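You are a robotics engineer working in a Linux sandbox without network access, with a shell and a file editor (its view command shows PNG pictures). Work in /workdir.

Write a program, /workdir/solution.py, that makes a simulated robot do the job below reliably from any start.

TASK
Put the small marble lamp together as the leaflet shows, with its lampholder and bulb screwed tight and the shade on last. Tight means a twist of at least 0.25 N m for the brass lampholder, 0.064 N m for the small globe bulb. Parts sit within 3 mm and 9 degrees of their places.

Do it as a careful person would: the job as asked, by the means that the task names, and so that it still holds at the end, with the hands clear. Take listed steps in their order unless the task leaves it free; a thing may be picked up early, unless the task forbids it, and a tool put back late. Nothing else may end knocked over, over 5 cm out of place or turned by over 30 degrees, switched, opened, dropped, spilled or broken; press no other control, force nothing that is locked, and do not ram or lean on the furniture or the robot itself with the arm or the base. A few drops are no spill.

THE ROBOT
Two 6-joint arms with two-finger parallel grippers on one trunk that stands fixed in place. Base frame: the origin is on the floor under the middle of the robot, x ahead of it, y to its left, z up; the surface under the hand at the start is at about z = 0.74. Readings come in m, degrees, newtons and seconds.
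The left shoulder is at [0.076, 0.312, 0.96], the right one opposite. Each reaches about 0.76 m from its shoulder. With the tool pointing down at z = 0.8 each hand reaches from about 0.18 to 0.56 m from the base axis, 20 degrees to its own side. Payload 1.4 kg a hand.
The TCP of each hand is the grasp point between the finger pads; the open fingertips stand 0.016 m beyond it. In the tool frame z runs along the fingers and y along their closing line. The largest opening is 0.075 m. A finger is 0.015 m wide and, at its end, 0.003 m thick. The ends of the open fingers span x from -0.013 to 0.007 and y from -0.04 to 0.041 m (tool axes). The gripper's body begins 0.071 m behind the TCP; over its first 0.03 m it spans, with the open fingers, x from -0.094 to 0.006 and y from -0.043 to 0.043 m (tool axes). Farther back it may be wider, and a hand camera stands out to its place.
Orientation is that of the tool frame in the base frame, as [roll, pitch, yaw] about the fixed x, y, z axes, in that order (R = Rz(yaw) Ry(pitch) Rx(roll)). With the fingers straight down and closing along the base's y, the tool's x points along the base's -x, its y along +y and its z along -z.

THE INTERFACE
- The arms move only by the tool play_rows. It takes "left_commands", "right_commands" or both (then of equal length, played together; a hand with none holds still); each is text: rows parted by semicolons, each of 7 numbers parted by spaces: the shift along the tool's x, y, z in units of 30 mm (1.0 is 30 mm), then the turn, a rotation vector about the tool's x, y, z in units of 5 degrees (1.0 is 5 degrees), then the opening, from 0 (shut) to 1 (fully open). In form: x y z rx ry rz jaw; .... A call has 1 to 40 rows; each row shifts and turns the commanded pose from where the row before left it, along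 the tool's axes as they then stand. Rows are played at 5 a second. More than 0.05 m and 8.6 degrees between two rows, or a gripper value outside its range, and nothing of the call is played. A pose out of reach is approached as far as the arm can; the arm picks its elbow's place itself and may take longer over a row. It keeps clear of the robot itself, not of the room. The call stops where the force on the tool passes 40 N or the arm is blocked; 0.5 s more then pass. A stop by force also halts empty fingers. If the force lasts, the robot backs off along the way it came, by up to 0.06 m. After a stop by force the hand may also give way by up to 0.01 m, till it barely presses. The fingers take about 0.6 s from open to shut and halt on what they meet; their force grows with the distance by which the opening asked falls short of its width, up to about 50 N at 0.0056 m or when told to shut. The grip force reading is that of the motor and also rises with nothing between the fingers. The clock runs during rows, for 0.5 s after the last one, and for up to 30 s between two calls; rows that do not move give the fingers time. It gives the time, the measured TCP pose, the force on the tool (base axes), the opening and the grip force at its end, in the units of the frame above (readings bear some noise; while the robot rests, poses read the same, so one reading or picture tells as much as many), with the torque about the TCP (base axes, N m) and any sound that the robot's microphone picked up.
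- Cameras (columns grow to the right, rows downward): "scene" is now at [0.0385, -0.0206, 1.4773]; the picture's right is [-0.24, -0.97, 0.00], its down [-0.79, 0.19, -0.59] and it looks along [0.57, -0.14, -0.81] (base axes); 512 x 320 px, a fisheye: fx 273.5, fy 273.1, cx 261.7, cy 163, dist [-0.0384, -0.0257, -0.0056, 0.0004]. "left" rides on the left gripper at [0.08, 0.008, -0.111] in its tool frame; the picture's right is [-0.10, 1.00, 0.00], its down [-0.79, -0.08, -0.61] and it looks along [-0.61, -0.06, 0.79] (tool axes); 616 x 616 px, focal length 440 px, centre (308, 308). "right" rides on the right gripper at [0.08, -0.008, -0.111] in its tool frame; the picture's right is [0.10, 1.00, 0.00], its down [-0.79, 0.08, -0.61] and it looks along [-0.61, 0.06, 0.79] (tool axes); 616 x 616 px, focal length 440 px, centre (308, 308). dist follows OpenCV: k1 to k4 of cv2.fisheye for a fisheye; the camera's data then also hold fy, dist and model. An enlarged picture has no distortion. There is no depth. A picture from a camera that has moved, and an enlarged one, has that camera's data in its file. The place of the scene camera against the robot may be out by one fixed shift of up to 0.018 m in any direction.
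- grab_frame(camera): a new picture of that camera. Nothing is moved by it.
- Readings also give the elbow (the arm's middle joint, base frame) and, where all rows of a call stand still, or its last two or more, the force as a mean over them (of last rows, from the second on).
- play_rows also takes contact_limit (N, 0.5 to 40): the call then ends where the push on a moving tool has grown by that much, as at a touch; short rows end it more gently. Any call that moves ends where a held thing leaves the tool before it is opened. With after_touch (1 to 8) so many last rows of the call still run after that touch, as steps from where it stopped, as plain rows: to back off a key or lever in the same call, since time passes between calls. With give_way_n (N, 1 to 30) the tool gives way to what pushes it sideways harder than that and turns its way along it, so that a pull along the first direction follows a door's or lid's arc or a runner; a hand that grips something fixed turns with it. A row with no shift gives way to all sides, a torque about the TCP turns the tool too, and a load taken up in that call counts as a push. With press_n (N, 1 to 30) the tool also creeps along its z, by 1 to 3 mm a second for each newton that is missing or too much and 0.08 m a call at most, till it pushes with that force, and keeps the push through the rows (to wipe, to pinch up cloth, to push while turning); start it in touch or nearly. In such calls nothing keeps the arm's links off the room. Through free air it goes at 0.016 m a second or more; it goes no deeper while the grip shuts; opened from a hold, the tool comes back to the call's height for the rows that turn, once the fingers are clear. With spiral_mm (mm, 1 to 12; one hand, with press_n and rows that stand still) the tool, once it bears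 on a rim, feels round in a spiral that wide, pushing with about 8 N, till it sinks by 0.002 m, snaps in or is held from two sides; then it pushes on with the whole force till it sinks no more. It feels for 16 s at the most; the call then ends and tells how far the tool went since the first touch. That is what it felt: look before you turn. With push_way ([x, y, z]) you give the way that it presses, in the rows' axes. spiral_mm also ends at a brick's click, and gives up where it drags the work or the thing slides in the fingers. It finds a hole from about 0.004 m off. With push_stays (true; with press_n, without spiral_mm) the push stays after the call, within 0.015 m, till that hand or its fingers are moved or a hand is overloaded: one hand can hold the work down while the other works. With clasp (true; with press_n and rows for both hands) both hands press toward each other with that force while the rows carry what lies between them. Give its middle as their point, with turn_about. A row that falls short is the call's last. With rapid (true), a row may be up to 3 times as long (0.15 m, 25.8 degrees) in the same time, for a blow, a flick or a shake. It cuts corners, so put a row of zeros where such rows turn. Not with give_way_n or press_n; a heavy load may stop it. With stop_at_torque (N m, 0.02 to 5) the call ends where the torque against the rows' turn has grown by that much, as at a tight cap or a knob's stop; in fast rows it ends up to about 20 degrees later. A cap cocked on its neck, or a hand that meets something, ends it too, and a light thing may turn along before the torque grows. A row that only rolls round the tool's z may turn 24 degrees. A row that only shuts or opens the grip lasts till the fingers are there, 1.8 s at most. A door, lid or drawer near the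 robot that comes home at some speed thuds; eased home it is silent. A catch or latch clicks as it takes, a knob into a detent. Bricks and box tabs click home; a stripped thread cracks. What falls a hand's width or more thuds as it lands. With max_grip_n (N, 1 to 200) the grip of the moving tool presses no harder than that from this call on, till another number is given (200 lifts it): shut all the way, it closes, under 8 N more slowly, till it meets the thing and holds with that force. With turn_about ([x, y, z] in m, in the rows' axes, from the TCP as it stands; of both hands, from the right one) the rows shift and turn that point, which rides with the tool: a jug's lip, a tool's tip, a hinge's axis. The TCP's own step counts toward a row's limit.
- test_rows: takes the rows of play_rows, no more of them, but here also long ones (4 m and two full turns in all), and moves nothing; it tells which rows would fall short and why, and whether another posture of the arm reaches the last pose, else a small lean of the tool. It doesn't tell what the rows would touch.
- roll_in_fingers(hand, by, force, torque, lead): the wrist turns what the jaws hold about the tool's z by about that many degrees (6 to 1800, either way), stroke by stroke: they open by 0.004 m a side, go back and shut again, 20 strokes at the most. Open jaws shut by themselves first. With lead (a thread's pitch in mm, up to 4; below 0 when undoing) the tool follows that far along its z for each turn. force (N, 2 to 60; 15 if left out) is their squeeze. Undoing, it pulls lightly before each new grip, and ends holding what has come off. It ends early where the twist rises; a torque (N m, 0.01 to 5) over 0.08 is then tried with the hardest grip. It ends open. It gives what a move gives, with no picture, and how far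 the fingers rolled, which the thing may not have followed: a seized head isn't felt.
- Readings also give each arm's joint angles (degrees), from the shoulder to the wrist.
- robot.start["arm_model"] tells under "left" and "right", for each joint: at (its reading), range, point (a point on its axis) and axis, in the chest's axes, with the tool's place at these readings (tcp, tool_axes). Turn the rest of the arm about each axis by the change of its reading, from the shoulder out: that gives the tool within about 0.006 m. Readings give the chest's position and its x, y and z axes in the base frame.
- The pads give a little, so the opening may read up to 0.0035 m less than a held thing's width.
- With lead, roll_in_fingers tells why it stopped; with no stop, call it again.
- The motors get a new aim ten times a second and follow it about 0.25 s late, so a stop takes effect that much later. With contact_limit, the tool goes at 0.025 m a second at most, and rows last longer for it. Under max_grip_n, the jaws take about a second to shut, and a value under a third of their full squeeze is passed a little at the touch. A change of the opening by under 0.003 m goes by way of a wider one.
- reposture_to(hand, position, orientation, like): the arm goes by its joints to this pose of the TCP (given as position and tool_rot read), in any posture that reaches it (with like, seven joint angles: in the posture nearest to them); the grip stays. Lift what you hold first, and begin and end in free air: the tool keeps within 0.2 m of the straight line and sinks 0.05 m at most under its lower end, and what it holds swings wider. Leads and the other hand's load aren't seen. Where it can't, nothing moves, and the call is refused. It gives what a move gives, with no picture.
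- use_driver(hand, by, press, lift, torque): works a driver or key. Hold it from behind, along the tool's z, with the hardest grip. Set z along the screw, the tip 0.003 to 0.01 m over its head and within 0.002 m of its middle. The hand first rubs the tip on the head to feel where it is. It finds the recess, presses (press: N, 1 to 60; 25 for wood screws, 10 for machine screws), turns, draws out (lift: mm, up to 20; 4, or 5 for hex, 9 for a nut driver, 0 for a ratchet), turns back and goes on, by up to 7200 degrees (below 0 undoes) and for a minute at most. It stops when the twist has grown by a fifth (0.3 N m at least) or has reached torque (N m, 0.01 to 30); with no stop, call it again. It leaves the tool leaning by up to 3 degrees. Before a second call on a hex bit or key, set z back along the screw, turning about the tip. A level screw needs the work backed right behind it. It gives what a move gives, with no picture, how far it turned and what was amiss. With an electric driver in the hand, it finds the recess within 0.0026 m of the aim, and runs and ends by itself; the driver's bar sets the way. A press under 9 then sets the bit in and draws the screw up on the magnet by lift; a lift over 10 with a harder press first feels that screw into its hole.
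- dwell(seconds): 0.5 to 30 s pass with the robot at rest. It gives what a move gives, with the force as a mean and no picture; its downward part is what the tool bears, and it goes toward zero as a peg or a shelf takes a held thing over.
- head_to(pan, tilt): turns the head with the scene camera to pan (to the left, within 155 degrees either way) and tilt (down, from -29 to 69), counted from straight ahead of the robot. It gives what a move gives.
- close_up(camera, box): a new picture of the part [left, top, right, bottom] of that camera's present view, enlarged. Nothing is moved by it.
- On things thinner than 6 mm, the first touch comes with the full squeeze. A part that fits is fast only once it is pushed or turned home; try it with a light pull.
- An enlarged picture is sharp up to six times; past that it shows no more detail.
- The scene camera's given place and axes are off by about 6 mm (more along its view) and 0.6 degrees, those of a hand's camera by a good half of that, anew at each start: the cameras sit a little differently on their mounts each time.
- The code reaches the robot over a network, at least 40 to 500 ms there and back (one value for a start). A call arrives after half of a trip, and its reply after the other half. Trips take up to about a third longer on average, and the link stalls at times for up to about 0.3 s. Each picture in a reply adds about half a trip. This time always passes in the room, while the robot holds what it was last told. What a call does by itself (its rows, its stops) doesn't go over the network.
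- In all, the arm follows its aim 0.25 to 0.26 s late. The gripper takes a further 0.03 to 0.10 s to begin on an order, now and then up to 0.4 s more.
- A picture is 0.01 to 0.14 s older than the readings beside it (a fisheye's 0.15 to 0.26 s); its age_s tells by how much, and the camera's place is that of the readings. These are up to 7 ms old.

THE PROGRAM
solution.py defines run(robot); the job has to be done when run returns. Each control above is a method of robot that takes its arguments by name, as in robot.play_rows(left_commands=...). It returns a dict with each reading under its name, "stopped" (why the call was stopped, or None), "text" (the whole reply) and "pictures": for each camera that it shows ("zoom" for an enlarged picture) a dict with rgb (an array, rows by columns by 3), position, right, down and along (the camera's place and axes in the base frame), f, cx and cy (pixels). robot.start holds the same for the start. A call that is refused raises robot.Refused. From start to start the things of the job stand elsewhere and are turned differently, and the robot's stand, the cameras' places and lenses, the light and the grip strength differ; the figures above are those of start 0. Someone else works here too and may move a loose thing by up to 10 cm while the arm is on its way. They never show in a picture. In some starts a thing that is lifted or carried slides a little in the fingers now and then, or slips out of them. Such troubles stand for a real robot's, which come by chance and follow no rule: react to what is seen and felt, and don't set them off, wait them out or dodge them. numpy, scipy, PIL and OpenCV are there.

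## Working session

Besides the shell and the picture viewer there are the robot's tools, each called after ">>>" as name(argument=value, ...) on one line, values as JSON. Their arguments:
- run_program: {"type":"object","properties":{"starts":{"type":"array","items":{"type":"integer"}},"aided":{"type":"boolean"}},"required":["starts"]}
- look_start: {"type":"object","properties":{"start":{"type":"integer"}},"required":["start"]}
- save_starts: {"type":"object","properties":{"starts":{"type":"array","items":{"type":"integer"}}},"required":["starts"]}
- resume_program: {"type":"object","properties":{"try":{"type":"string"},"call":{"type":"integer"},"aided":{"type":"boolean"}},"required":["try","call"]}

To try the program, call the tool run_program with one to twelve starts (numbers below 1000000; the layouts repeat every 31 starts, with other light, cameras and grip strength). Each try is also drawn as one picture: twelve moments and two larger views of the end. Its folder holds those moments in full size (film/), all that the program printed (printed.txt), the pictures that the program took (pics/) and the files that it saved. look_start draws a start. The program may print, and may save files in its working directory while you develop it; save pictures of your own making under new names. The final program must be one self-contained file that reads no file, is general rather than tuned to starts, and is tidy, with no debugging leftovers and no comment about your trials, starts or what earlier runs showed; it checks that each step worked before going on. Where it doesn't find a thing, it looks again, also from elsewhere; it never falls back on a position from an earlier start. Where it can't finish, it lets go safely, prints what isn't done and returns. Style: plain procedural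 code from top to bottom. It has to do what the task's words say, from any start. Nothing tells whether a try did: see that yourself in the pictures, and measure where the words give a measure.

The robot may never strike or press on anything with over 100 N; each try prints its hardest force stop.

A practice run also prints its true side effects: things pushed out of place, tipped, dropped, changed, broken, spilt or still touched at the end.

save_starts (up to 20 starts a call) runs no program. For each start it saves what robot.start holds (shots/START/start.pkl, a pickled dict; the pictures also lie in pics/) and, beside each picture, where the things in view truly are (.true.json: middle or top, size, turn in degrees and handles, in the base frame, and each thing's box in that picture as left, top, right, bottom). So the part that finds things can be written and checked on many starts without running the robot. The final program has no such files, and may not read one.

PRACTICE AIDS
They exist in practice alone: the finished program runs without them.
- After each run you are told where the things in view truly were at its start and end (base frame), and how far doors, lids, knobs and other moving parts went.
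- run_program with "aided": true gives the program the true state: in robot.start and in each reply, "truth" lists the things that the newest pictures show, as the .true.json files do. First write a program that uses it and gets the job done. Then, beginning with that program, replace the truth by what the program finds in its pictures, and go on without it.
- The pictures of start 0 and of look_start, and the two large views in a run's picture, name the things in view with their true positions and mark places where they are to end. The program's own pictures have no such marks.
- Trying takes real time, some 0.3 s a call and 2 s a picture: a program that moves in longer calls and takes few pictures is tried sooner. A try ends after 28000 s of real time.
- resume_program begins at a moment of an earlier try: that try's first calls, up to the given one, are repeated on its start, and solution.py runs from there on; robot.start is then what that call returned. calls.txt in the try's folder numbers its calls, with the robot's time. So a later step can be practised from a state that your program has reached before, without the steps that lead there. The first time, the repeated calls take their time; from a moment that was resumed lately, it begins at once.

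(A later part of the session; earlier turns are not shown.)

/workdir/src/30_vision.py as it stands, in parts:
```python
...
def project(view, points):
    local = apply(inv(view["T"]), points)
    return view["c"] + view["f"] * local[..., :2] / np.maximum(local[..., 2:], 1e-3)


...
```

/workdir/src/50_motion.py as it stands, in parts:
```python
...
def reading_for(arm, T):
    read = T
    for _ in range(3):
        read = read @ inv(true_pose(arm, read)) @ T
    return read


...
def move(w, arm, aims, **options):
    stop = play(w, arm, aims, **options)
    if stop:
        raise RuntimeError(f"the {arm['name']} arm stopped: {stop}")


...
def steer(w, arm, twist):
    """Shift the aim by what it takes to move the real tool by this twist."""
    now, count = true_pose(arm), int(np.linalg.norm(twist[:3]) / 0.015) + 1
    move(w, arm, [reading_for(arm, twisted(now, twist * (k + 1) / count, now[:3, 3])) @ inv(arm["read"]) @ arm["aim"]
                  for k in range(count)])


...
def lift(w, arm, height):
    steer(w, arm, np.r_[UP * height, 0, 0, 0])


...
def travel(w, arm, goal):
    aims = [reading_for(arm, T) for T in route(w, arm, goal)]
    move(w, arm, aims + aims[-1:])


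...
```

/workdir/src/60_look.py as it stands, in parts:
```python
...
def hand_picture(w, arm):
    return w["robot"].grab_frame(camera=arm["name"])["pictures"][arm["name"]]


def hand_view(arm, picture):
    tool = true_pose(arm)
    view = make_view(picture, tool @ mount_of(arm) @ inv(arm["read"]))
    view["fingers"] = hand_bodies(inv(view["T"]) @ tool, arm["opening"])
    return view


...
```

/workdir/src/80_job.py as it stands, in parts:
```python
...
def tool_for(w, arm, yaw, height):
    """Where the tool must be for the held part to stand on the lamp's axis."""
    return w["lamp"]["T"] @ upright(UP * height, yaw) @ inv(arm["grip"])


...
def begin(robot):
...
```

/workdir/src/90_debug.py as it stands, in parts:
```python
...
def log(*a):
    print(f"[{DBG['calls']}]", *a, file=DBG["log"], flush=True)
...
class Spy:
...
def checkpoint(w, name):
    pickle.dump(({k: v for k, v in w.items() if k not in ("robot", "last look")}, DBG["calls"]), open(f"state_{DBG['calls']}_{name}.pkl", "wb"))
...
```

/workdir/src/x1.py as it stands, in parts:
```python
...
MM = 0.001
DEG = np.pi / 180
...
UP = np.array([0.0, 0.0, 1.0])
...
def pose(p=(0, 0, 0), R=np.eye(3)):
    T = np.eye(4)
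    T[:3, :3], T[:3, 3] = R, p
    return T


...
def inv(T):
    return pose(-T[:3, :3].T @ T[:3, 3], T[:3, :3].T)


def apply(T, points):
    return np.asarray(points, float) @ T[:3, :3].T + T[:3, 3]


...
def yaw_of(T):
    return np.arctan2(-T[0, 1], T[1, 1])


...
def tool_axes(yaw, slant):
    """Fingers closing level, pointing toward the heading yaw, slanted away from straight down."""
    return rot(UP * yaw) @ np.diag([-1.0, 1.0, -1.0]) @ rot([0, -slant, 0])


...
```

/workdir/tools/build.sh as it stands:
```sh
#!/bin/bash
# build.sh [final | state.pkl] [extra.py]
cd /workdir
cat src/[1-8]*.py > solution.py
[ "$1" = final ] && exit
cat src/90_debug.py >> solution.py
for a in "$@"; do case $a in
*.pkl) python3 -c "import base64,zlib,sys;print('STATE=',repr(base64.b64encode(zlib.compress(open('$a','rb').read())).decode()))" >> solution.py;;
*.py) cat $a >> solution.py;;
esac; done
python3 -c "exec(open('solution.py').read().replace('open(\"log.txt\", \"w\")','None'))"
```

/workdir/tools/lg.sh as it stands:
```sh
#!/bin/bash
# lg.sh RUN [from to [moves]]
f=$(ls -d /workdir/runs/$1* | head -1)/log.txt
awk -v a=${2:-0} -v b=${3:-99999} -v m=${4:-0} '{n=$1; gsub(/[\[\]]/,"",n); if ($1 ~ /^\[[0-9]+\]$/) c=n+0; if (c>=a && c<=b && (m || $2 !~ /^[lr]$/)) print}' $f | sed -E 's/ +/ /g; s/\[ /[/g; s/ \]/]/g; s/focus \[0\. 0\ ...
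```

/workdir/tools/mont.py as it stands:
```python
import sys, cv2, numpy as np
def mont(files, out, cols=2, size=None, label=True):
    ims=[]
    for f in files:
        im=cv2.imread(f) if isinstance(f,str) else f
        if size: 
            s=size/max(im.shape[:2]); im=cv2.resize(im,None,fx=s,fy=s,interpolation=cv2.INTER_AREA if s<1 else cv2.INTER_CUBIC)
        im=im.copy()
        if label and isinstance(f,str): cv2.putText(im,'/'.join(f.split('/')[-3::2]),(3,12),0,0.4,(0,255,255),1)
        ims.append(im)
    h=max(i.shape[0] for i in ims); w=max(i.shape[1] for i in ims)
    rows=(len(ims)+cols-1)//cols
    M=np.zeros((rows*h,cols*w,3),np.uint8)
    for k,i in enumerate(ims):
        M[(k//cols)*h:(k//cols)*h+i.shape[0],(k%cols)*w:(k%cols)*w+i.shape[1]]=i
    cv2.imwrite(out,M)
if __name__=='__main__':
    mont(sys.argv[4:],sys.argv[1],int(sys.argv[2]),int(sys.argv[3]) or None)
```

```bash
cd /workdir && tools/lg.sh 017_start9 371 470 1 | cut -c1-330
```

```text
[371] survey [1.3 1.2 10.7 -0.1 -0.1 0.]
[371] leaflet [747.6 34.4 740.] yaw -7.8 lean 0.0 0.69 
[371] foot [445.3 -32.7 740.] yaw -0.0 lean 0.0 0.51 
[371] shade [580.9 -359. 740.] yaw 0.6 lean 0.0 0.70 TRUE yaw -151.0 tilt 0 z [0.74 0.83] diff [-7.1 -5. 0.]
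[371] tray [531.6 243.4 740.] yaw 0.2 lean 0.0 0.50 
[371] ring [390.8 -394.7 740.] yaw -0.1 lean 0.0 0.63 
[371] bulb [334. -294.3 740.] yaw -0.1 lean 0.0 0.55 TRUE yaw -163.0 tilt 0 z [0.74 0.804] diff [-9. -4.3 -0.]
[371] holder [313.6 -157.1 740.] yaw -0.0 lean 0.0 0.85 TRUE yaw -68.0 tilt 0 z [0.74 0.778] diff [-9.4 -3.1 0.]
[372] r t443 n31 true [312.8 -162.1 825.7] yaw 74.8 lag [0.4 -0.5 1.6 -0.2 0. -0.2] F [-0.6 -0.5 1.7] T [-0.12 0.01 -0.03] Tz 0.01 o 65.0 g 0.0 
[373] look right holder True [holder 0.95/254] tool [-0.2 -2.7 0.1 0.2 -0.1 -0.4] focus [-0.7 -0.4 0. 0.1] TRUE yaw -68.0 tilt 0 z [0.74 0.778] diff [-10.1 -3.5 0.]
[374] r t444 n2 true [311. -161.2 808.9] yaw 75.0 lag [-0.3 0.3 1.3 -0. 0.1 -0.3] F [-0.6 0.2 1.2] T [-0.12 -0.03 -0.11] Tz -0.03 o 65.0 g 0.0 
[375] r t445 n1 true [311.8 -161.7 797.1] yaw 75.0 lag [0.1 0.3 1.5 -0. 0.2 -0.3] F [-0.6 -0.1 1.6] T [-0.11 0.01 -0.07] Tz 0.03 o 65.0 g 0.0 
[376] r t446 n1 true [312.1 -162.7 785.1] yaw 75.0 lag [0.4 -0.6 1.5 0. -0.1 -0.3] F [-0.6 -0.8 1.9] T [-0.02 -0.04 -0.07] Tz 0.02 o 65.0 g 0.1 
[377] r t447 n1 true [310.5 -162. 782.3] yaw 75.3 lag [-1. -0.3 0.6 0.1 0.1 -0.1] F [-0.6 -0.5 1.2] T [0. -0.05 -0.04] Tz -0.02 o 65.0 g 0.1 
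[378] look right holder True [holder 0.96/252] tool [-0.5 -0.8 0.1 0. 0.1 -0.] focus [-0.3 -0.6 -0. -0.1] TRUE yaw -68.0 tilt 0 z [0.74 0.778] diff [-10.4 -4.1 -0.]
[379] r t448 n1 true [311. -162.5 780.2] yaw 75.1 lag [-1.4 -0.2 0.3 0.2 0.2 0.] F [-0.5 -0.6 1.] T [0.04 -0.02 0.02] Tz 0.01 o 65.0 g 0.0 
[380] r t450 n2 true [311.6 -162.5 780.5] yaw 75.0 lag [-0.8 -0.2 0.6 0.2 0.3 0.] F [-0.4 -0.9 1.4] T [0.05 0.03 0.05] Tz 0.03 o 42.1 g 27.8 {max_grip_n: 30}
[381] r t451 n3 true [311. -161.5 820.4] yaw 75.1 lag [-0.7 0.8 -0.1 0.1 0. 0.1] F [-0. 0.6 -0.4] T [-0.03 -0.03 -0.04] Tz -0.01 o 42.1 g 27.1 
[382] r t457 n23 true [444.8 -37.2 997.] yaw 90.1 lag [-0.6 -1. 3.5 0.6 -0.4 -0.1] F [-0.1 -0.5 0.9] T [0.12 -0.05 -0.04] Tz 0.0 o 42.1 g 27.7 
[384] look right foot True [foot 0.86/159 0.87/437 holder 0.94/241 0.78/146] tool [-0.9 0.1 -2.2 -0.4 0.1 -0.1] focus [-0. -0. 0. 0.] TRUE yaw -90.0 tilt 0 z [0.74 0.931] diff [-9.7 -2.7 -0.]
[384] held [443.4 -32.1 954.3] yaw 14.9 lean 0.0 in hand [-0.4 0.5 0.3 -0.2 0.1 0.1] to lamp [-1.9 0.6 214.3] TRUE yaw -53.0 tilt 0 z [0.954 0.992] diff [-10.6 -2.1 0.3]
[385] r t458 n2 true [445.9 -36.8 979.7] yaw 90.1 lag [-0.6 -0.1 3.7 0.4 -0.4 -0.1] F [-0.2 -0.2 0.9] T [0.03 -0.06 -0.06] Tz 0.0 o 42.1 g 27.5 
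[386] r t459 n1 true [445.8 -36.6 979.8] yaw 90.1 lag [-0.6 1. 4. 0.3 -0.4 -0.1] F [-0.4 0.2 0.9] T [-0.06 -0.07 -0.08] Tz 0.0 o 42.1 g 27.2 
[387] r t460 n1 true [445.8 -37. 979.5] yaw 90.2 lag [-0.7 1.3 3.9 0.2 -0.4 0.1] F [-0.4 0.2 0.9] T [-0.1 -0.07 -0.05] Tz 0.0 o 42.1 g 27.6 
[389] look right foot True [foot 0.88/159 0.85/458 holder 0.87/231 0.80/134] tool [-0.7 0.7 0.1 -0. 0. 0.] focus [-0. -0. 0. 0.] TRUE yaw -90.0 tilt 0 z [0.74 0.931] diff [-9.7 -2.7 -0.]
[389] held [445. -31.8 939.] yaw 14.8 lean 0.1 in hand [0.3 -0.5 -0.2 0.2 -0. 0.3] to lamp [-0.3 0.9 199.] TRUE yaw -53.0 tilt 0 z [0.938 0.976] diff [-10. -2.7 1.]
[390] r t462 n1 true [445.2 -37.2 974.1] yaw 90.0 lag [-0.7 1. 2.4 0.2 -0. -0.2] F [-0.3 0.3 0.5] T [-0.07 -0.05 -0.11] Tz -0.02 o 42.1 g 27.3 
[391] r t462 n1 true [446.3 -37.4 972.5] yaw 90.4 lag [0.2 0.9 4.8 0.4 -0.3 -0.1] F [-0.3 -0.2 1.3] T [-0.06 0. -0.02] Tz -0.06 o 42.1 g 27.4 
[392] r t463 n1 true [445.8 -37.1 972.2] yaw 90.3 lag [0.2 1.1 8.5 0.8 -0.6 -0.2] F [-0.5 -0.3 2.2] T [-0.06 -0.04 -0.07] Tz -0.01 o 42.1 g 27.3 
[393] r t464 n1 true [445.4 -36.6 971.7] yaw 90.5 lag [0. 1.6 12. 1. -0.9 -0.] F [-0.8 -0.6 3.2] T [-0.13 -0.04 -0.03] Tz -0.05 o 42.1 g 27.6 
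[393] left 0.016133437076193635
[394] r t465 n1 true [444.5 -35.5 972.3] yaw 90.6 lag [-0.9 0.9 0.5 0.1 0. 0.1] F [-0.2 0.3 0.] T [-0.03 -0.04 -0.03] Tz 0.04 o 42.1 g 27.7 
[395] r t466 n5 true [444. -36.4 972.8] yaw 60.6 lag [0.5 -1.6 0.3 -0.3 0.1 -0.1] F [-0. -0.6 0.4] T [-0.01 0.05 0.06] Tz 0.06 o 42.1 g 26.9 
[395] swing None
[396] r t468 n5 true [441.8 -36.7 972.7] yaw 30.8 lag [-0.7 -1.3 -0.1 0.1 0.4 0.2] F [0.1 -0.8 0.3] T [0.14 0.09 0.12] Tz 0.03 o 42.1 g 26.9 
[396] swing None
[397] r t470 n5 true [440.2 -35.9 972.4] yaw 1.0 lag [-0.2 -1.4 -0.4 0.2 0.2 0.1] F [0.3 -0.6 -0.1] T [0.16 0.04 0.12] Tz -0.01 o 42.1 g 27.3 
[397] swing None
[398] [{name: brass lampholder centre: [0.453 -0.032 0.95] size: [0.056 0.056 0.038] yaw: -142.0 tilt: 0 foot_top_z: [0.931 0.969]} {name: marble lamp foot centre: [0.455 -0.03 0.835] size: [0.13 0.13 0.191] yaw: -90.0 tilt: 0 foot_top_z: [0.74 0.931]}]
[399] !! play_rows None heard: thud
[399] r t471 n2 true [440.1 -35.3 972.9] yaw 0.9 lag [-0. 0.5 0.5 0.2 -0.2 -0.1] F [-0.1 0.2 0.1] T [-0.01 -0.04 -0.03] Tz -0.02 o 57.1 g 0.1 
[400] r t474 n15 true [446.7 -38.3 973.8] yaw 90.7 lag [-1.4 -0.4 0.9 -0.2 -0.1 -0.2] F [-0.5 0.2 0.1] T [-0.05 -0.11 -0.12] Tz -0.07 o 57.1 g 0.0 
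[401] r t475 n1 true [446.5 -35.9 971.5] yaw 90.7 lag [-0.3 1. -0. -0.1 -0.1 0.2] F [-0.1 0.4 -0.1] T [-0.07 -0.03 -0.] Tz 0.05 o 57.1 g 0.1 
[402] r t476 n1 true [445.3 -37.7 970.3] yaw 90.3 lag [-0.6 0.5 -2. -0.1 0.3 0.1] F [0.1 0.3 -0.5] T [0. 0.01 0.01] Tz 0.0 o 57.1 g 0.1 
[403] r t477 n1 true [445.8 -37.9 971.4] yaw 90.3 lag [-0.2 -0. -2.4 -0.1 0.5 -0.] F [0.2 0. -0.5] T [0.03 0.07 0.04] Tz -0.01 o 57.1 g 0.1 
[404] r t480 n2 true [445.8 -38.2 973.4] yaw 90.3 lag [-0.1 -0.3 -0.4 -0.1 0.3 0.1] F [0. -0.3 0.1] T [-0.01 0.07 0.08] Tz -0.03 o 0.0 g 0.1 {max_grip_n: 30}
[405] r t481 n1 true [444.1 -40.3 970.6] yaw 90.0 lag [-1.6 -2.2 -2.9 -0.7 0.5 -0.3] F [-0.2 -0. -0.6] T [-0.02 -0.06 -0.07] Tz 0.01 o 0.0 g 0.0 
[406] r t482 n5 true [436.8 -42.6 961.4] yaw 59.8 lag [-4. -4. -9.1 -1. 1.5 -0.2] F [0.3 -0.1 -1.9] T [0.09 0.01 0.01] Tz 0.06 o 0.0 g 0.0 
[406] swing None
[407] r t484 n5 true [429.1 -41.3 951.6] yaw 29.9 lag [-4.1 -4.3 -9.6 -1. 1.6 0.2] F [0.7 -0.4 -2.1] T [0.14 0.06 0.11] Tz 0.05 o 0.0 g 0.0 
[407] swing None
[408] r t486 n5 true [422.3 -35.7 945.1] yaw -0.1 lag [-4.9 -3.7 -6.3 -0.5 1.5 0.1] F [0. -0.6 -1.3] T [0.16 0.04 0.06] Tz 0.05 o 0.0 g 0.2 
[408] swing None
[409] ** MOVED brass lampholder [0.294 -0.046 0.764] -112.0 58
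[409] [{name: brass lampholder centre: [0.294 -0.046 0.764] size: [0.056 0.056 0.038] yaw: -112.0 tilt: 58 foot_top_z: [0.72 0.807]} {name: marble lamp foot centre: [0.455 -0.03 0.835] size: [0.13 0.13 0.191] yaw: -90.0 tilt: 0 foot_top_z: [0.74 0.931]}]
[410] r t487 n2 true [422.6 -35.8 945.4] yaw -0.2 lag [0.3 -0.1 0.3 -0.1 -0.1 -0.1] F [-0. 0. 0.1] T [-0.03 -0.01 -0.02] Tz 0.0 o 56.7 g 0.0 
[411] r t490 n15 true [447.9 -55.8 946.6] yaw 89.8 lag [-0.5 -0.5 1.2 0.3 -0. -0.1] F [-0.1 -0.3 0.3] T [0.07 -0.02 -0.02] Tz -0.07 o 56.7 g 0.0 
[412] r t492 n2 true [446.1 -38.4 941.7] yaw 90.3 lag [0.3 -1.7 -2. -0.1 0.1 -0.2] F [0.2 -0.2 -0.5] T [0.08 -0.01 -0.02] Tz -0.02 o 56.7 g 0.1 
[413] r t492 n1 true [445.1 -37.7 942.2] yaw 90.2 lag [-0.1 -1.9 -4.3 -0.6 0.3 -0.3] F [0.2 0.2 -1.1] T [0.02 -0.03 -0.07] Tz 0.0 o 56.7 g 0.1 
[414] r t493 n1 true [445. -37. 945.1] yaw 90.7 lag [-0.3 -1.4 -3.3 -0.3 0.3 0.] F [0.2 -0.2 -0.8] T [0.07 0.02 0.05] Tz -0.01 o 56.7 g 0.0 
[415] r t496 n2 true [444.6 -36.6 947.8] yaw 90.6 lag [-0.7 -1. -0.6 -0.1 0.4 -0.] F [0. -0.4 0.1] T [0.04 0.05 0.05] Tz 0.02 o 6.2 g 37.9 {max_grip_n: 30}
[416] r t497 n1 true [444.9 -37. 947.5] yaw 90.5 lag [0.3 -0.5 -0.4 0. -0. -0.2] F [0.1 0. -0.1] T [0.03 -0.01 -0.05] Tz -0.02 o 6.2 g 37.5 
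[417] !! play_rows stopped in row 3 right hand: the held thing left the tool; the commanded pose is now the measured one stopped in row 3 right hand: the held thing left the tool; the commanded pose is now the measured one
[417] r t498 n5 true [444.9 -33.1 948.8] yaw 82.0 lag [0. 0. 0. 0. 0. 0.] F [-0. -0. -1.5] T [-0. 0. 0.] Tz -0.01 o 0.0 g 0.0 
[417] swing stopped in row 3 right hand: the held thing left the tool; the commanded pose is now the measured one
[418] r t500 n5 true [443.8 -31.6 946.6] yaw 52.6 lag [-1. 1.3 -2.2 0.3 0.4 0.6] F [0.5 -0. -0.6] T [0.11 0.09 0.16] Tz 0.06 o 0.0 g 0.0 
[418] swing None
[419] r t502 n5 true [444.5 -30.6 945.4] yaw 23.0 lag [0. 0.5 -1.2 0. 0. 0.4] F [0.4 -0. -0.5] T [0.04 0. 0.1] Tz 0.0 o 0.0 g 0.0 
[419] swing None
[420] [{name: brass lampholder centre: [0.294 -0.046 0.764] size: [0.056 0.056 0.038] yaw: -112.0 tilt: 58 foot_top_z: [0.72 0.807]} {name: marble lamp foot centre: [0.455 -0.03 0.835] size: [0.13 0.13 0.191] yaw: -90.0 tilt: 0 foot_top_z: [0.74 0.931]}]
[421] r t503 n2 true [444.9 -31.7 945.4] yaw 22.9 lag [0.4 -1.1 0.1 -0.1 0.2 -0.2] F [0. -0.3 0.2] T [0.01 0.06 0.01] Tz -0.01 o 57.0 g 0.0 
[422] r t506 n15 true [442.3 -34.5 945.] yaw 113.2 lag [-1.9 -1.5 -0.4 -0.7 0.2 0.3] F [-0.4 -0.3 0.2] T [-0.1 -0.01 0.13] Tz -0.01 o 57.0 g 0.0 
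[423] r t508 n1 true [447.6 -37.6 943.] yaw 90.2 lag [-0.1 -0.9 -2.9 0. 0.7 0.2] F [0.5 -0.6 -0.5] T [0.11 0.15 0.18] Tz 0.04 o 57.0 g 0.0 
[424] r t508 n1 true [446.5 -37.5 945.4] yaw 90.3 lag [0.8 -1. -2.7 -0.1 0.3 0.1] F [0.5 -0.4 -0.6] T [0.1 0.1 0.13] Tz 0.02 o 57.0 g 0.0 
[425] r t512 n2 true [444.3 -37.9 947.1] yaw 90.2 lag [-1.4 -1.5 -1. -0.5 0.6 0.1] F [-0.2 -0.5 0.2] T [-0.04 0.06 0.1] Tz 0.02 o 7.0 g 37.7 {max_grip_n: 30}
[426] r t513 n1 true [444.3 -38.1 947.] yaw 90.4 lag [0. -0.3 -0.2 -0.1 0. 0.1] F [-0. -0.2 0.] T [-0.01 0.01 0.05] Tz -0.05 o 7.0 g 38.5 
[427] r t514 n5 true [442.9 -37.1 947.4] yaw 61.4 lag [1.2 -0.2 0.4 0.1 -0.1 1.] F [0.6 -1.1 0.3] T [0.11 0.17 0.35] Tz 0.2 o 6.9 g 37.7 
[427] swing None
[428] !! play_rows stopped in row 5 right hand: the held thing left the tool; the commanded pose is now the measured one stopped in row 5 right hand: the held thing left the tool; the commanded pose is now the measured one
[428] r t516 n5 true [445.9 -31.6 949.4] yaw 38.1 lag [-0. 0. -0. 0. 0. 0.] F [-0. -0. -1.5] T [-0. 0. 0.] Tz -0.07 o 0.2 g 0.0 
[428] swing stopped in row 5 right hand: the held thing left the tool; the commanded pose is now the measured one
[429] r t518 n5 true [444.2 -32.7 946.9] yaw 8.5 lag [-2.2 -0.7 -2.5 0. 0.8 0.4] F [0.1 -0.4 -0.4] T [0.14 0.07 0.12] Tz -0.02 o 0.1 g 0.0 
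[429] swing None
[430] [{name: brass lampholder centre: [0.294 -0.046 0.764] size: [0.056 0.056 0.038] yaw: -112.0 tilt: 58 foot_top_z: [0.72 0.807]} {name: marble lamp foot centre: [0.455 -0.03 0.835] size: [0.13 0.13 0.191] yaw: -90.0 tilt: 0 foot_top_z: [0.74 0.931]}]
[431] r t519 n2 true [443.2 -33.7 946.6] yaw 8.7 lag [-1. -1. -0.3 -0.3 0.2 0.2] F [-0.2 -0.3 0.1] T [0. -0.01 0.06] Tz 0.0 o 56.7 g 0.1 
[432] r t523 n15 true [443.2 -36.2 946.] yaw 98.7 lag [-3.1 -1.5 -0.5 -0.3 0.4 0.] F [-0.6 -0.2 -0.1] T [0. -0.09 -0.04] Tz -0.02 o 56.7 g 0.0 
[433] r t524 n1 true [446.6 -37.3 944.2] yaw 90.6 lag [-2.1 -1. -3.2 -0.7 0.7 0.2] F [-0.2 -0.1 -0.5] T [-0.07 0.03 0.11] Tz 0.0 o 56.7 g 0.0 
[434] r t525 n1 true [446.2 -38.1 946.3] yaw 90.2 lag [-1.4 -1.8 -3.5 -0.6 0.6 0.1] F [-0. -0.3 -0.6] T [-0.02 0.03 0.09] Tz -0.02 o 56.7 g 0.0 
[435] r t528 n2 true [445.6 -37.2 949.3] yaw 90.2 lag [-2. -0.9 -0.5 -0.3 0.6 0.1] F [-0.3 -0.4 0.2] T [-0.04 0.03 0.07] Tz -0.02 o 0.1 g 35.1 {max_grip_n: 30}
[436] r t529 n1 true [445.3 -37.4 949.] yaw 90.3 lag [-0.3 -0.2 -0.4 -0.1 0.1 0.1] F [-0. -0.1 -0.] T [-0.01 0. 0.03] Tz -0.02 o 0.1 g 35.5 
[437] r t531 n5 true [443.7 -37.3 949.4] yaw 60.5 lag [0.8 -0.5 0.4 -0. 0.2 0.1] F [0.2 -0.6 0.4] T [0.02 0.12 0.12] Tz 0.0 o 0.1 g 34.5 
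[437] swing None
[438] r t532 n5 true [441.8 -35.3 949.7] yaw 31.0 lag [0.1 0.6 0.4 0.3 -0. 0.6] F [0.3 -0.4 -0.] T [0.12 0.05 0.16] Tz 0.05 o 0.1 g 35.2 
[438] swing None
[439] r t534 n5 true [439.7 -33.3 950.] yaw 1.4 lag [-1.2 -0.1 0.3 0. 0.3 0.4] F [-0.2 -0.3 0.3] T [0.06 0.04 0.08] Tz 0.03 o 0.1 g 34.8 
[439] swing None
[440] [{name: brass lampholder centre: [0.294 -0.046 0.764] size: [0.056 0.056 0.038] yaw: -112.0 tilt: 58 foot_top_z: [0.72 0.807]} {name: marble lamp foot centre: [0.455 -0.03 0.835] size: [0.13 0.13 0.191] yaw: -90.0 tilt: 0 foot_top_z: [0.74 0.931]}]
[441] r t535 n2 true [438.5 -34.7 948.2] yaw 1.4 lag [-1.2 -1.4 -1.7 -0.3 0.4 0.] F [-0. -0.2 -0.2] T [0.02 0.01 0.02] Tz 0.0 o 57.1 g 0.1 
[442] r t539 n15 true [444.2 -40.8 947.4] yaw 91.4 lag [-3.1 -1.3 -0.8 -0.5 0.3 -0.] F [-0.6 0.1 -0.1] T [-0.04 -0.12 -0.08] Tz -0.04 o 57.1 g 0.0 
[443] r t540 n1 true [447.3 -37. 949.7] yaw 90.8 lag [-1.2 -1. -1.1 -0.6 0.5 0.4] F [-0.2 -0.6 0.2] T [-0.12 0.1 0.22] Tz -0.01 o 57.1 g 0.0 
[444] r t540 n1 true [445.3 -37.5 946.5] yaw 90.4 lag [-1.6 -1.2 -4.5 -0.7 1. 0.4] F [0.1 -0.4 -0.7] T [-0.05 0.14 0.23] Tz 0.0 o 57.1 g 0.1 
[445] r t541 n1 true [445.4 -37.3 948.1] yaw 90.4 lag [-1.5 -1.1 -5.4 -0.7 1.1 0.4] F [0.2 -0.4 -0.9] T [-0.03 0.16 0.25] Tz -0.02 o 57.1 g 0.0 
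[446] r t542 n1 true [444.7 -36.8 949.6] yaw 90.1 lag [-2.2 -0.6 -5.1 -0.9 1.2 0.2] F [-0.1 0.1 -0.9] T [-0.11 0.11 0.13] Tz 0.05 o 57.1 g 0.0 
[447] r t545 n2 true [444.5 -35.6 953.3] yaw 90.3 lag [-2.3 0.6 -1.5 -0.4 0.7 0.3] F [-0.3 0.2 -0.1] T [-0.11 0.04 0.08] Tz 0.05 o 0.0 g 28.3 {max_grip_n: 30}
[448] r t546 n1 true [441.8 -38.7 949.2] yaw 90.2 lag [-2.8 -3.2 -4.1 -1.2 1.1 -0.1] F [-0.3 -0.5 -0.4] T [-0.08 0.04 0.09] Tz 0.0 o 0.0 g 28.3 
[449] r t548 n5 true [439.6 -37.3 949.6] yaw 60.4 lag [0.4 -1.2 0.4 -0.4 0.3 0.2] F [-0. -0.7 0.6] T [-0.04 0.11 0.13] Tz 0.06 o 0.0 g 28.6 
[449] swing None
[450] r t549 n5 true [437.8 -35.1 949.6] yaw 30.5 lag [-0.3 -1.2 0.1 -0.3 0.4 0.1] F [-0.1 -0.6 0.5] T [0.02 0.11 0.07] Tz 0.06 o 0.0 g 29.1 
[450] swing None
[451] r t551 n5 true [434.1 -32.9 947.8] yaw 1.0 lag [-3.6 -1.9 -1.8 -0.6 1. 0.6] F [-0.5 -0.5 0.2] T [0.05 0.06 0.1] Tz 0.01 o 0.0 g 28.6 
[451] swing None
[452] [{name: brass lampholder centre: [0.294 -0.046 0.764] size: [0.056 0.056 0.038] yaw: -112.0 tilt: 58 foot_top_z: [0.72 0.807]} {name: marble lamp foot centre: [0.455 -0.03 0.835] size: [0.13 0.13 0.191] yaw: -90.0 tilt: 0 foot_top_z: [0.74 0.931]}]
[453] r t552 n2 true [432.7 -33.9 947.4] yaw 1.1 lag [-1.3 -1.1 -0.3 -0.3 0.5 0.1] F [-0.3 -0.3 0.3] T [-0. 0.07 -0.] Tz 0.0 o 56.9 g 0.0 
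[454] r t556 n15 true [443.4 -45.1 946.9] yaw 91.3 lag [-3.1 0. -0.5 -0.5 0.6 0.2] F [-0.7 0.2 0.2] T [-0.14 -0.01 0.03] Tz -0.01 o 56.9 g 0.0 
[455] r t557 n1 true [445.7 -37.6 942.7] yaw 90.5 lag [-2.9 -0.2 -5.3 -0.8 0.9 0.4] F [-0.2 0.4 -1.2] T [-0.1 0.02 0.1] Tz 0.01 o 56.9 g 0.0 
[456] r t558 n1 true [446. -37.1 948.7] yaw 90.2 lag [-2.2 0. -3.7 -0.8 0.6 0.2] F [-0.3 0.5 -0.8] T [-0.15 -0.01 0.03] Tz 0.04 o 56.9 g 0.0 
[457] r t560 n2 true [445.9 -37.4 951.3] yaw 90.4 lag [-2.3 -0.2 -1.1 -0.5 0.5 0.3] F [-0.4 -0.1 0.] T [-0.11 0.02 0.11] Tz -0.02 o 0.0 g 35.6 {max_grip_n: 30}
[458] r t561 n1 true [443.4 -38.1 949.] yaw 90.6 lag [-2.5 -0.7 -2.4 -0.6 0.5 0.3] F [-0.3 -0. -0.3] T [-0.07 -0.02 0.07] Tz 0.0 o 0.0 g 35.2 
[459] r t563 n5 true [441. -36.6 949.8] yaw 60.9 lag [0.1 -0.2 0.8 -0.3 0.4 0.3] F [-0.1 -0.6 0.8] T [-0.07 0.14 0.14] Tz 0.08 o 0.0 g 35.4 
[459] swing None
[460] r t565 n5 true [439.2 -34.5 949.4] yaw 31.1 lag [-0.5 -0.5 -0.3 -0.2 0.3 0.2] F [-0.1 -0.3 0.3] T [0. 0.07 0.06] Tz 0.09 o 0.0 g 35.4 
[460] swing None
[461] r t566 n5 true [437.3 -31.8 950.1] yaw 1.2 lag [-1.7 -0.5 0.7 -0.3 0.2 0.1] F [-0.7 -0.1 0.6] T [-0.04 -0.01 -0.02] Tz 0.01 o 0.0 g 35.5 
[461] swing None
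[462] [{name: brass lampholder centre: [0.294 -0.046 0.764] size: [0.056 0.056 0.038] yaw: -112.0 tilt: 58 foot_top_z: [0.72 0.807]} {name: marble lamp foot centre: [0.455 -0.03 0.835] size: [0.13 0.13 0.191] yaw: -90.0 tilt: 0 foot_top_z: [0.74 0.931]}]
[463] r t568 n2 true [435.8 -33.2 948.6] yaw 1.2 lag [-1.5 -1.5 -1.4 -0.6 0.7 -0.] F [-0.3 -0.2 0.1] T [-0.04 0.09 -0.04] Tz 0.0 o 57.1 g 0.1 
[464] r t571 n15 true [443.3 -41.8 948.8] yaw 91.1 lag [-2.5 0.3 0.2 -0.4 0.3 -0.1] F [-0.7 0.5 0.1] T [-0.14 -0.08 -0.09] Tz -0.06 o 57.1 g 0.0 
[465] r t572 n1 true [446.2 -38.2 948.5] yaw 90.9 lag [-1.8 -0.7 -1.3 -0.6 0.3 0.5] F [-0.3 -0.3 0.] T [-0.13 0.02 0.18] Tz -0.03 o 57.1 g 0.0 
[466] r t573 n1 true [444.9 -35.6 949.1] yaw 90.3 lag [-2.4 1.1 -2. -0.6 0.8 0.4] F [-0.4 0.3 -0.2] T [-0.18 0.06 0.11] Tz 0.03 o 57.1 g 0.0 
[467] r t574 n1 true [445. -37.1 948.9] yaw 90.1 lag [-2.6 0.8 -2.8 -0.7 1. 0.2] F [-0.4 0.4 -0.4] T [-0.18 0.07 0.07] Tz 0.02 o 57.1 g 0.1 
[468] r t577 n2 true [444.8 -37.1 950.2] yaw 90.3 lag [-2.8 0.8 -1.5 -0.5 0.6 0.4] F [-0.5 0.3 -0.2] T [-0.15 -0. 0.07] Tz 0.04 o 0.0 g 44.2 {max_grip_n: 30}
[469] r t578 n1 true [444.2 -37.9 949.2] yaw 90.6 lag [-0.6 -0.8 -1.1 -0.3 0.2 0.2] F [-0. -0.3 -0.] T [-0.02 0.03 0.11] Tz -0.03 o 0.0 g 43.5 
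[470] r t579 n5 true [441.4 -36.4 949.4] yaw 60.8 lag [-0.3 0.2 0.2 -0.1 0.3 0.2] F [-0.1 -0.2 0.3] T [-0.05 0.07 0.07] Tz 0.07 o 0.0 g 43.9 
[470] swing None
```

```bash
cd /workdir && ls runs/017_start9/pics | grep png | tr '\n' ' '; python3 tools/mont.py v/a.png 1 1200 runs/017_start9/o0389_look.jpg
```

```text
403_right.png 406_zoom.png 407_zoom.png 408_zoom.png 409_zoom.png 410_zoom.png 411_zoom.png 413_right.png 418_right.png 423_right.png 424_zoom.png 429_right.png 430_zoom.png 439_right.png 451_right.png 462_right.png 473_right.png 483_right.png 496_right.png 506_right.png 518_right.png 528_right.png 539_right.png 
```

View /workdir/v/a.png

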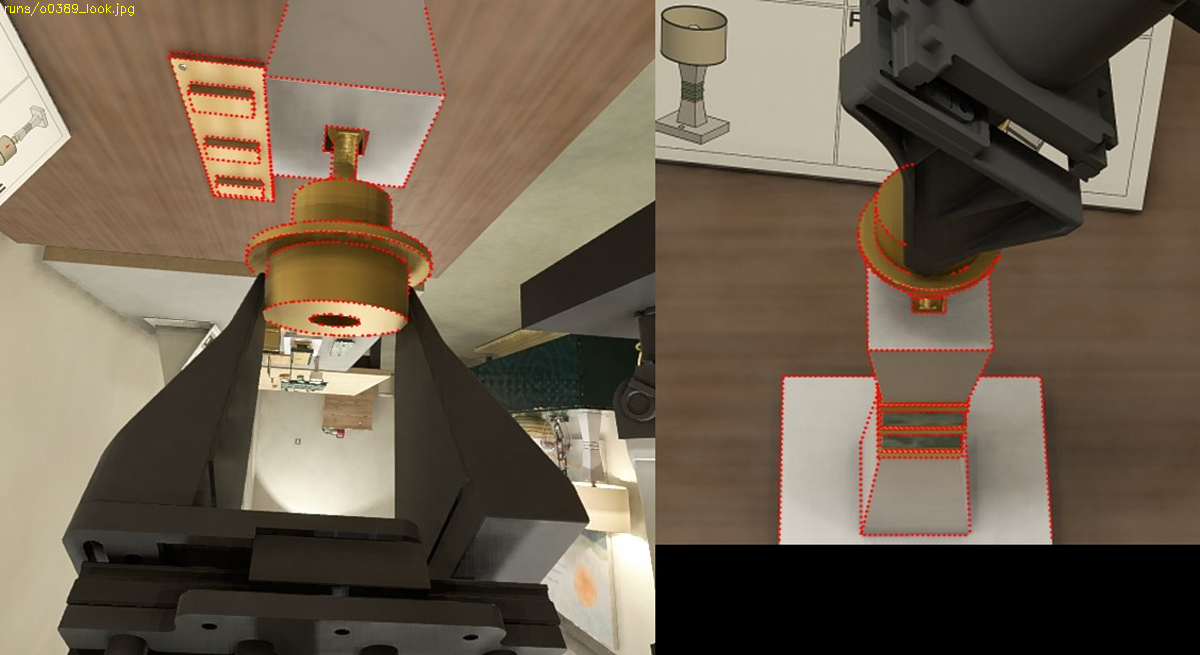

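```bash
cd /workdir && cat > src/x3.py <<'EOF'

def body(robot):
    w = begin(robot)
    arm = w["right"]; l = w["left"]
    arm["load"] = 1.5
    lift(w, arm, 0.10)
    c = arm["held"]["T"][:3, 3]
    travel(w, l, pose(c + [0, -0.10, -0.06], tool_axes(-90 * DEG, 80 * DEG)))
    steer(w, l, np.r_[0, 0.045, -0.01, 0, 0, 0])
    v = hand_view(l, hand_picture(w, l))
    for p, r in ((c, 90), (apply(w["lamp"]["T"], UP * 0.185), 50)):
        u = project(v, p).clip(r, 616 - r)
        w["robot"].close_up(camera="left", box=[int(x) for x in (*(u - r), *(u + r))])
def run(robot):
    try: body(Spy(robot))
    except Exception:
        log(traceback.format_exc()); print(traceback.format_exc()[-900:])
EOF
tools/build.sh runs/017_start9/state_394_on.pkl src/x3.py
```

```text
(no output)
```

>>> resume_program(try="017_start9", call=394, aided=true)

```text
start 9: the program ran to its end; ended at 467 s after 1 calls; force stops 0; side effects: lamp holder is still touched; picture: runs/018_start9/film.png
truly, at the start (base frame, m): tall marble taper middle [0.345, 0.124, 0.77], turned -117.0 degrees; brass band middle [0.54, 0.315, 0.757], turned -90.0 degrees; brass band middle [0.54, 0.245, 0.757], turned -90.0 degrees; brass band middle [0.54, 0.175, 0.757], turned -90.0 degrees; green marble block middle [0.455, 0.266, 0.747], turned -163.0 degrees; green marble block middle [0.395, 0.402, 0.747], turned -165.0 degrees; flared marble block middle [0.342, 0.034, 0.765], turned 6.0 degrees; small linen lampshade middle [0.588, -0.354, 0.785], turned -151.0 degrees; brass lampholder middle [0.319, -0.074, 0.759], turned -84.0 degrees; small globe bulb middle [0.343, -0.29, 0.772], turned -163.0 degrees; marble lamp foot middle [0.455, -0.03, 0.835], turned -90.0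 degrees
truly, at the end (base frame, m): tall marble taper middle [0.455, -0.03, 0.794], turned 180.0 degrees; brass band middle [0.455, -0.03, 0.864], turned -180.0 degrees; brass band middle [0.455, -0.031, 0.845], turned -180.0 degrees; brass band middle [0.455, -0.03, 0.826], turned 180.0 degrees; green marble block middle [0.455, -0.03, 0.855], turned -179.0 degrees; green marble block middle [0.455, -0.03, 0.836], turned 90.0 degrees; flared marble block middle [0.456, -0.03, 0.892], turned 0.0 degrees; small linen lampshade middle [0.588, -0.354, 0.785], turned -151.0 degrees; brass lampholder middle [0.456, -0.03, 1.047], turned -53.0 degrees; small globe bulb middle [0.343, -0.29, 0.772], turned -163.0 degrees; marble lamp foot middle [0.455, -0.03, 0.835], turned -90.0 degrees; leaflet middle [0.764, 0.036, 0.873], turned -98.0 degrees
Traceback (most recent call last):
  File "solution.py", line 1396, in run
    try: body(Spy(robot))
         ~~~~^^^^^^^^^^^^
  File "solution.py", line 1387, in body
    lift(w, arm, 0.10)
    ~~~~^^^^^^^^^^^^^^
  File "solution.py", line 764, in lift
    steer(w, arm, np.r_[UP * height, 0, 0, 0])
    ~~~~~^^^^^^^^^^^^^^^^^^^^^^^^^^^^^^^^^^^^^
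  File "solution.py", line 735, in steer
    move(w, arm, [reading_for(arm, twisted(now, twist * (k + 1) / count, now[:3, 3])) @ inv(arm["read"]) @ arm["aim"]
    ~~~~^^^^^^^^^^^^^^^^^^^^^^^^^^^^^^^^^^^^^^^^^^^^^^^^^^^^^^^^^^^^^^^^^^^^^^^^^^^^^^^^^^^^^^^^^^^^^^^^^^^^^^^^^^^^^
  File "solution.py", line 724, in move
    raise RuntimeError(f"the {arm['name']} arm stopped: {stop}")
RuntimeError: the right arm stopped: out of reach
```

```bash
cd /workdir && tools/lg.sh 018_start9 0 395 1 | cut -c1-330 | head -3; sed -i 's/lift(w, arm, 0.10)/lift(w, arm, 0.065)/; s/c + \[0, -0.10, -0.06\]/c + [0, 0.12, -0.02]/; s/np.r_\[0, 0.045, -0.01, 0, 0, 0\]/np.r_[0, -0.06, -0.0, 0, 0, 0]/' src/x3.py; tools/build.sh runs/017_start9/state_394_on.pkl src/x3.py
```

```text
[395] !! play_rows None right hand out of reach approached as far as the arm can: row 7 row 7: joint 4 at its end 1 is at the shoulder; short by 0.006 m and 0.0 degrees
[395] r t467 n7 true [444.7 -36.6 1069.1] yaw 90.5 lag [-0. 0. 0. 0. 0. 0.] F [-0. 0. 1.5] T [0. -0. -0.] Tz -0.02 o 41.8 g 27.2 
[395] Traceback most recent call last:
```

>>> resume_program(try="017_start9", call=394, aided=true)

```text
start 9: the program ran to its end; ended at 475 s after 6 calls; force stops 0; side effects: lamp holder is still touched; picture: runs/019_start9/film.png
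truly, at the start (base frame, m): tall marble taper middle [0.345, 0.124, 0.77], turned -117.0 degrees; brass band middle [0.54, 0.315, 0.757], turned -90.0 degrees; brass band middle [0.54, 0.245, 0.757], turned -90.0 degrees; brass band middle [0.54, 0.175, 0.757], turned -90.0 degrees; green marble block middle [0.455, 0.266, 0.747], turned -163.0 degrees; green marble block middle [0.395, 0.402, 0.747], turned -165.0 degrees; flared marble block middle [0.342, 0.034, 0.765], turned 6.0 degrees; small linen lampshade middle [0.588, -0.354, 0.785], turned -151.0 degrees; brass lampholder middle [0.319, -0.074, 0.759], turned -84.0 degrees; small globe bulb middle [0.343, -0.29, 0.772], turned -163.0 degrees; marble lamp foot middle [0.455, -0.03, 0.835], turned -90.0 degrees
truly, at the end (base frame, m): tall marble taper middle [0.455, -0.03, 0.794], turned 180.0 degrees; flared marble block middle [0.456, -0.03, 0.892], turned 0.0 degrees; small linen lampshade middle [0.588, -0.354, 0.785], turned -151.0 degrees; brass lampholder middle [0.457, -0.03, 1.018], turned -53.0 degrees; small globe bulb middle [0.343, -0.29, 0.772], turned -163.0 degrees; marble lamp foot middle [0.455, -0.03, 0.835], turned -90.0 degrees; leaflet middle [0.764, 0.036, 0.873], turned -98.0 degrees
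```

```bash
cd /workdir && python3 tools/mont.py v/a.png 2 560 runs/019_start9/pics/*zoom.png
```

```text
(no output)
```

View /workdir/v/a.png

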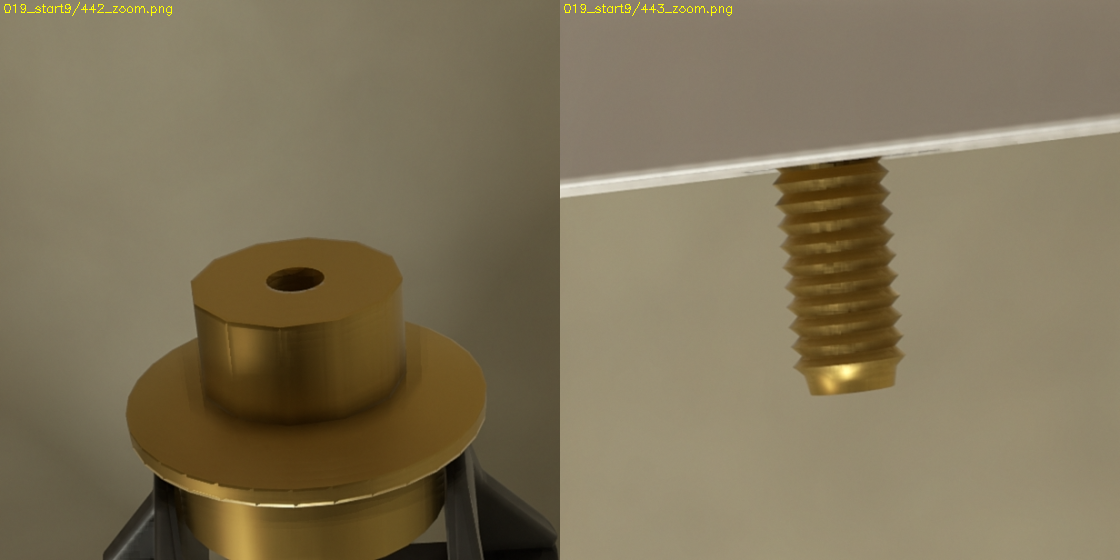

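```bash
cd /workdir && cat > src/x3.py <<'EOF'

def where(w, arm, tag):
    r = w["robot"].grab_frame(camera=arm["name"]) if tag.endswith("!") else {"truth": []}
    log(tag, (apply(inv(w["lamp"]["T"]), arm["held"]["T"][:3, 3]) / MM).round(1), [(t["centre"], t["yaw"], t["tilt"]) for t in r["truth"] if t["name"] in ("brass lampholder", "marble lamp foot")])
def body(robot):
    w = begin(robot)
    arm = w["right"]
    yaw = yaw_of(arm["held"]["T"])
    arm["load"] = -1.0
    def at(x, y, a=0): return reading_for(arm, pose([x * MM, y * MM, 0]) @ tool_for(w, arm, yaw + a * DEG, 0.191))
    where(w, arm, "start")
    move(w, arm, [at(0, 0)] * 2); where(w, arm, "mid")
    for r in (1.5, 2.5, 3.5, 4.5):
        move(w, arm, [at(r * np.cos(a), r * np.sin(a)) for a in np.arange(0, 360, 30) * DEG]); where(w, arm, f"r{r}")
    for x, y in ((6, 0), (-6, 0), (0, 6), (0, -6), (0, 0)):
        move(w, arm, [at(x, y)] * 2); where(w, arm, f"probe {x} {y}")
    where(w, arm, "!")
    checkpoint(w, "in")
    for a0 in (0, -30, -60):
        move(w, arm, [at(0, 0, a0 - a) for a in range(5, 31, 5)]); where(w, arm, f"turn")
    where(w, arm, "!")
    arm["load"] = 4
    move(w, arm, [at(0, 0, -90)] * 2); where(w, arm, "pull!")
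def run(robot):
    try: body(Spy(robot))
    except Exception:
        log(traceback.format_exc()); print(traceback.format_exc()[-900:])
EOF
tools/build.sh runs/017_start9/state_394_on.pkl src/x3.py
```

```text
(no output)
```

>>> resume_program(try="017_start9", call=394, aided=true)

```text
start 9: the program ran to its end; ended at 490 s after 17 calls; force stops 0; side effects: lamp holder is still touched; picture: runs/020_start9/film.png
truly, at the start (base frame, m): tall marble taper middle [0.345, 0.124, 0.77], turned -117.0 degrees; brass band middle [0.54, 0.315, 0.757], turned -90.0 degrees; brass band middle [0.54, 0.245, 0.757], turned -90.0 degrees; brass band middle [0.54, 0.175, 0.757], turned -90.0 degrees; green marble block middle [0.455, 0.266, 0.747], turned -163.0 degrees; green marble block middle [0.395, 0.402, 0.747], turned -165.0 degrees; flared marble block middle [0.342, 0.034, 0.765], turned 6.0 degrees; small linen lampshade middle [0.588, -0.354, 0.785], turned -151.0 degrees; brass lampholder middle [0.319, -0.074, 0.759], turned -84.0 degrees; small globe bulb middle [0.343, -0.29, 0.772], turned -163.0 degrees; marble lamp foot middle [0.455, -0.03, 0.835], turned -90.0 degrees
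truly, at the end (base frame, m): tall marble taper middle [0.455, -0.03, 0.794], turned 180.0 degrees; brass band middle [0.455, -0.03, 0.864], turned -180.0 degrees; green marble block middle [0.455, -0.03, 0.855], turned -179.0 degrees; flared marble block middle [0.455, -0.031, 0.892], turned 0.0 degrees; small linen lampshade middle [0.588, -0.354, 0.785], turned -151.0 degrees; brass lampholder middle [0.455, -0.03, 0.94], turned -145.0 degrees; small globe bulb middle [0.343, -0.29, 0.772], turned -163.0 degrees; marble lamp foot middle [0.455, -0.03, 0.835], turned -90.0 degrees; leaflet middle [0.764, 0.036, 0.873], turned -98.0 degrees
```

```bash
cd /workdir && tools/lg.sh 020_start9 0 999 1 | cut -c1-200
```

```text
[394] start [-0.7 2.1 191.8] []
[395] r t466 n2 true [445.2 -36.8 972.] yaw 90.4 lag [-0.2 0.5 0.5 0.5 -0.4 -0.2] F [0. 0.5 -0.3] T [0.11 -0.11 -0.17] Tz -0.01 o 41.8 g 27.2 
[395] mid [0.1 0.9 191.5] []
[396] r t469 n12 true [446. -37.5 972.1] yaw 90.5 lag [-0.7 0.6 0.6 0.4 -0.2 -0.1] F [-0.1 0.4 -0.2] T [0.08 -0.1 -0.15] Tz 0.03 o 41.8 g 27.3 
[396] r1.5 [0.8 0.1 191.6] []
[397] r t472 n12 true [446.2 -37.4 972.] yaw 90.7 lag [-1.4 1.2 0.5 0.1 0.1 0.1] F [-0.3 0.4 0.] T [-0.03 -0.05 -0.04] Tz 0.01 o 41.8 g 27.5 
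[397] r2.5 [0.8 0. 191.5] []
[398] r t475 n12 true [445.4 -37.9 967.2] yaw 90.8 lag [-3.2 1.2 -4.3 -0.3 0.8 0.2] F [-0.3 0.8 -1.2] T [-0.02 -0.03 -0.04] Tz 0.02 o 41.8 g 27.2 
[398] r3.5 [-0.6 -0.8 186.7] []
[399] r t478 n12 true [445.2 -37.5 963.5] yaw 91.3 lag [-4.3 1.9 -8.1 -0.7 0.8 0.7] F [-0.3 1.3 -2.3] T [-0.08 -0.09 0.02] Tz -0.05 o 41.8 g 26.9 
[399] r4.5 [-0.9 -0.7 182.8] []
[400] r t479 n2 true [445.3 -37.3 963.7] yaw 91.3 lag [-6.3 -0.2 -7.8 -1.1 1.2 0.7] F [-0.7 0.7 -1.9] T [-0.09 -0.09 0.08] Tz 0.03 o 41.8 g 26.8 
[400] probe 6 0 [-1. -0.8 183.] []
[401] r t480 n2 true [443.7 -36.2 964.2] yaw 90.5 lag [4.2 1.1 -7.4 -0.3 0.2 -0.1] F [1.2 0.8 -2.2] T [0.06 0.15 0.04] Tz 0.04 o 41.7 g 25.9 
[401] probe -6 0 [-1.9 0.9 183.6] []
[402] r t481 n2 true [443.8 -35.4 963.9] yaw 90.5 lag [-1.7 -4.2 -7.6 -1.3 0.8 -0.1] F [0.1 -0.4 -1.6] T [0.04 -0.01 0.06] Tz -0.04 o 41.7 g 26.4 
[402] probe 0 6 [-2.1 1. 183.2] []
[403] r t482 n2 true [444.9 -37.8 964.1] yaw 91.0 lag [-0.6 5.4 -7.5 -0.4 0.5 0.4] F [0.1 2.4 -2.6] T [-0.18 -0.04 -0.11] Tz -0.07 o 41.7 g 26.2 
[403] probe 0 -6 [-0.8 -0.8 183.5] []
[404] r t483 n2 true [444.8 -37. 963.9] yaw 90.9 lag [-0.7 0.3 -7.7 -0.4 0.5 0.3] F [0.4 0.6 -2.1] T [0.08 0.02 0.06] Tz 0.05 o 41.7 g 26.1 
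[404] probe 0 0 [-1.1 0. 183.3] []
[405] ! [-1.1 0. 183.3] [[0.455 -0.03 0.941] -54.0 0 [0.455 -0.03 0.835] -90.0 0]
[406] r t485 n6 true [443.3 -36.1 964.3] yaw 60.8 lag [-0.1 0.7 -7.4 -0.2 0.8 0.2] F [1.1 0.7 -2.1] T [0.09 0.1 0.08] Tz 0.09 o 41.7 g 26.7 
[406] turn [-0.4 0.5 183.7] []
[407] r t487 n6 true [442.5 -34.9 964.4] yaw 30.7 lag [0.9 0.3 -7.2 0.2 0.7 0.1] F [1.8 0.3 -2.4] T [0.2 0.1 0.12] Tz 0.0 o 41.7 g 27.0 
[407] turn [0.6 0.4 183.8] []
[408] r t489 n6 true [441.1 -32.7 964.3] yaw 0.7 lag [0.3 0.3 -7.3 0.6 0.8 0.1] F [1.7 -0.2 -2.5] T [0.24 0.07 0.16] Tz 0.07 o 41.4 g 26.1 
[408] turn [-0.1 0.6 183.7] []
[409] ! [-0.1 0.6 183.7] [[0.455 -0.03 0.94] -145.0 0 [0.455 -0.03 0.835] -90.0 0]
[410] r t490 n2 true [441.5 -32.3 965.4] yaw 0.6 lag [0.8 0.6 -6.1 0.6 0.6 -0.] F [1.3 -0.1 -1.9] T [0.2 0.06 0.1] Tz 0.12 o 41.4 g 26.2 
[411] pull! [0.4 0.9 184.8] [[0.455 -0.03 0.94] -145.0 0 [0.455 -0.03 0.835] -90.0 0]
```

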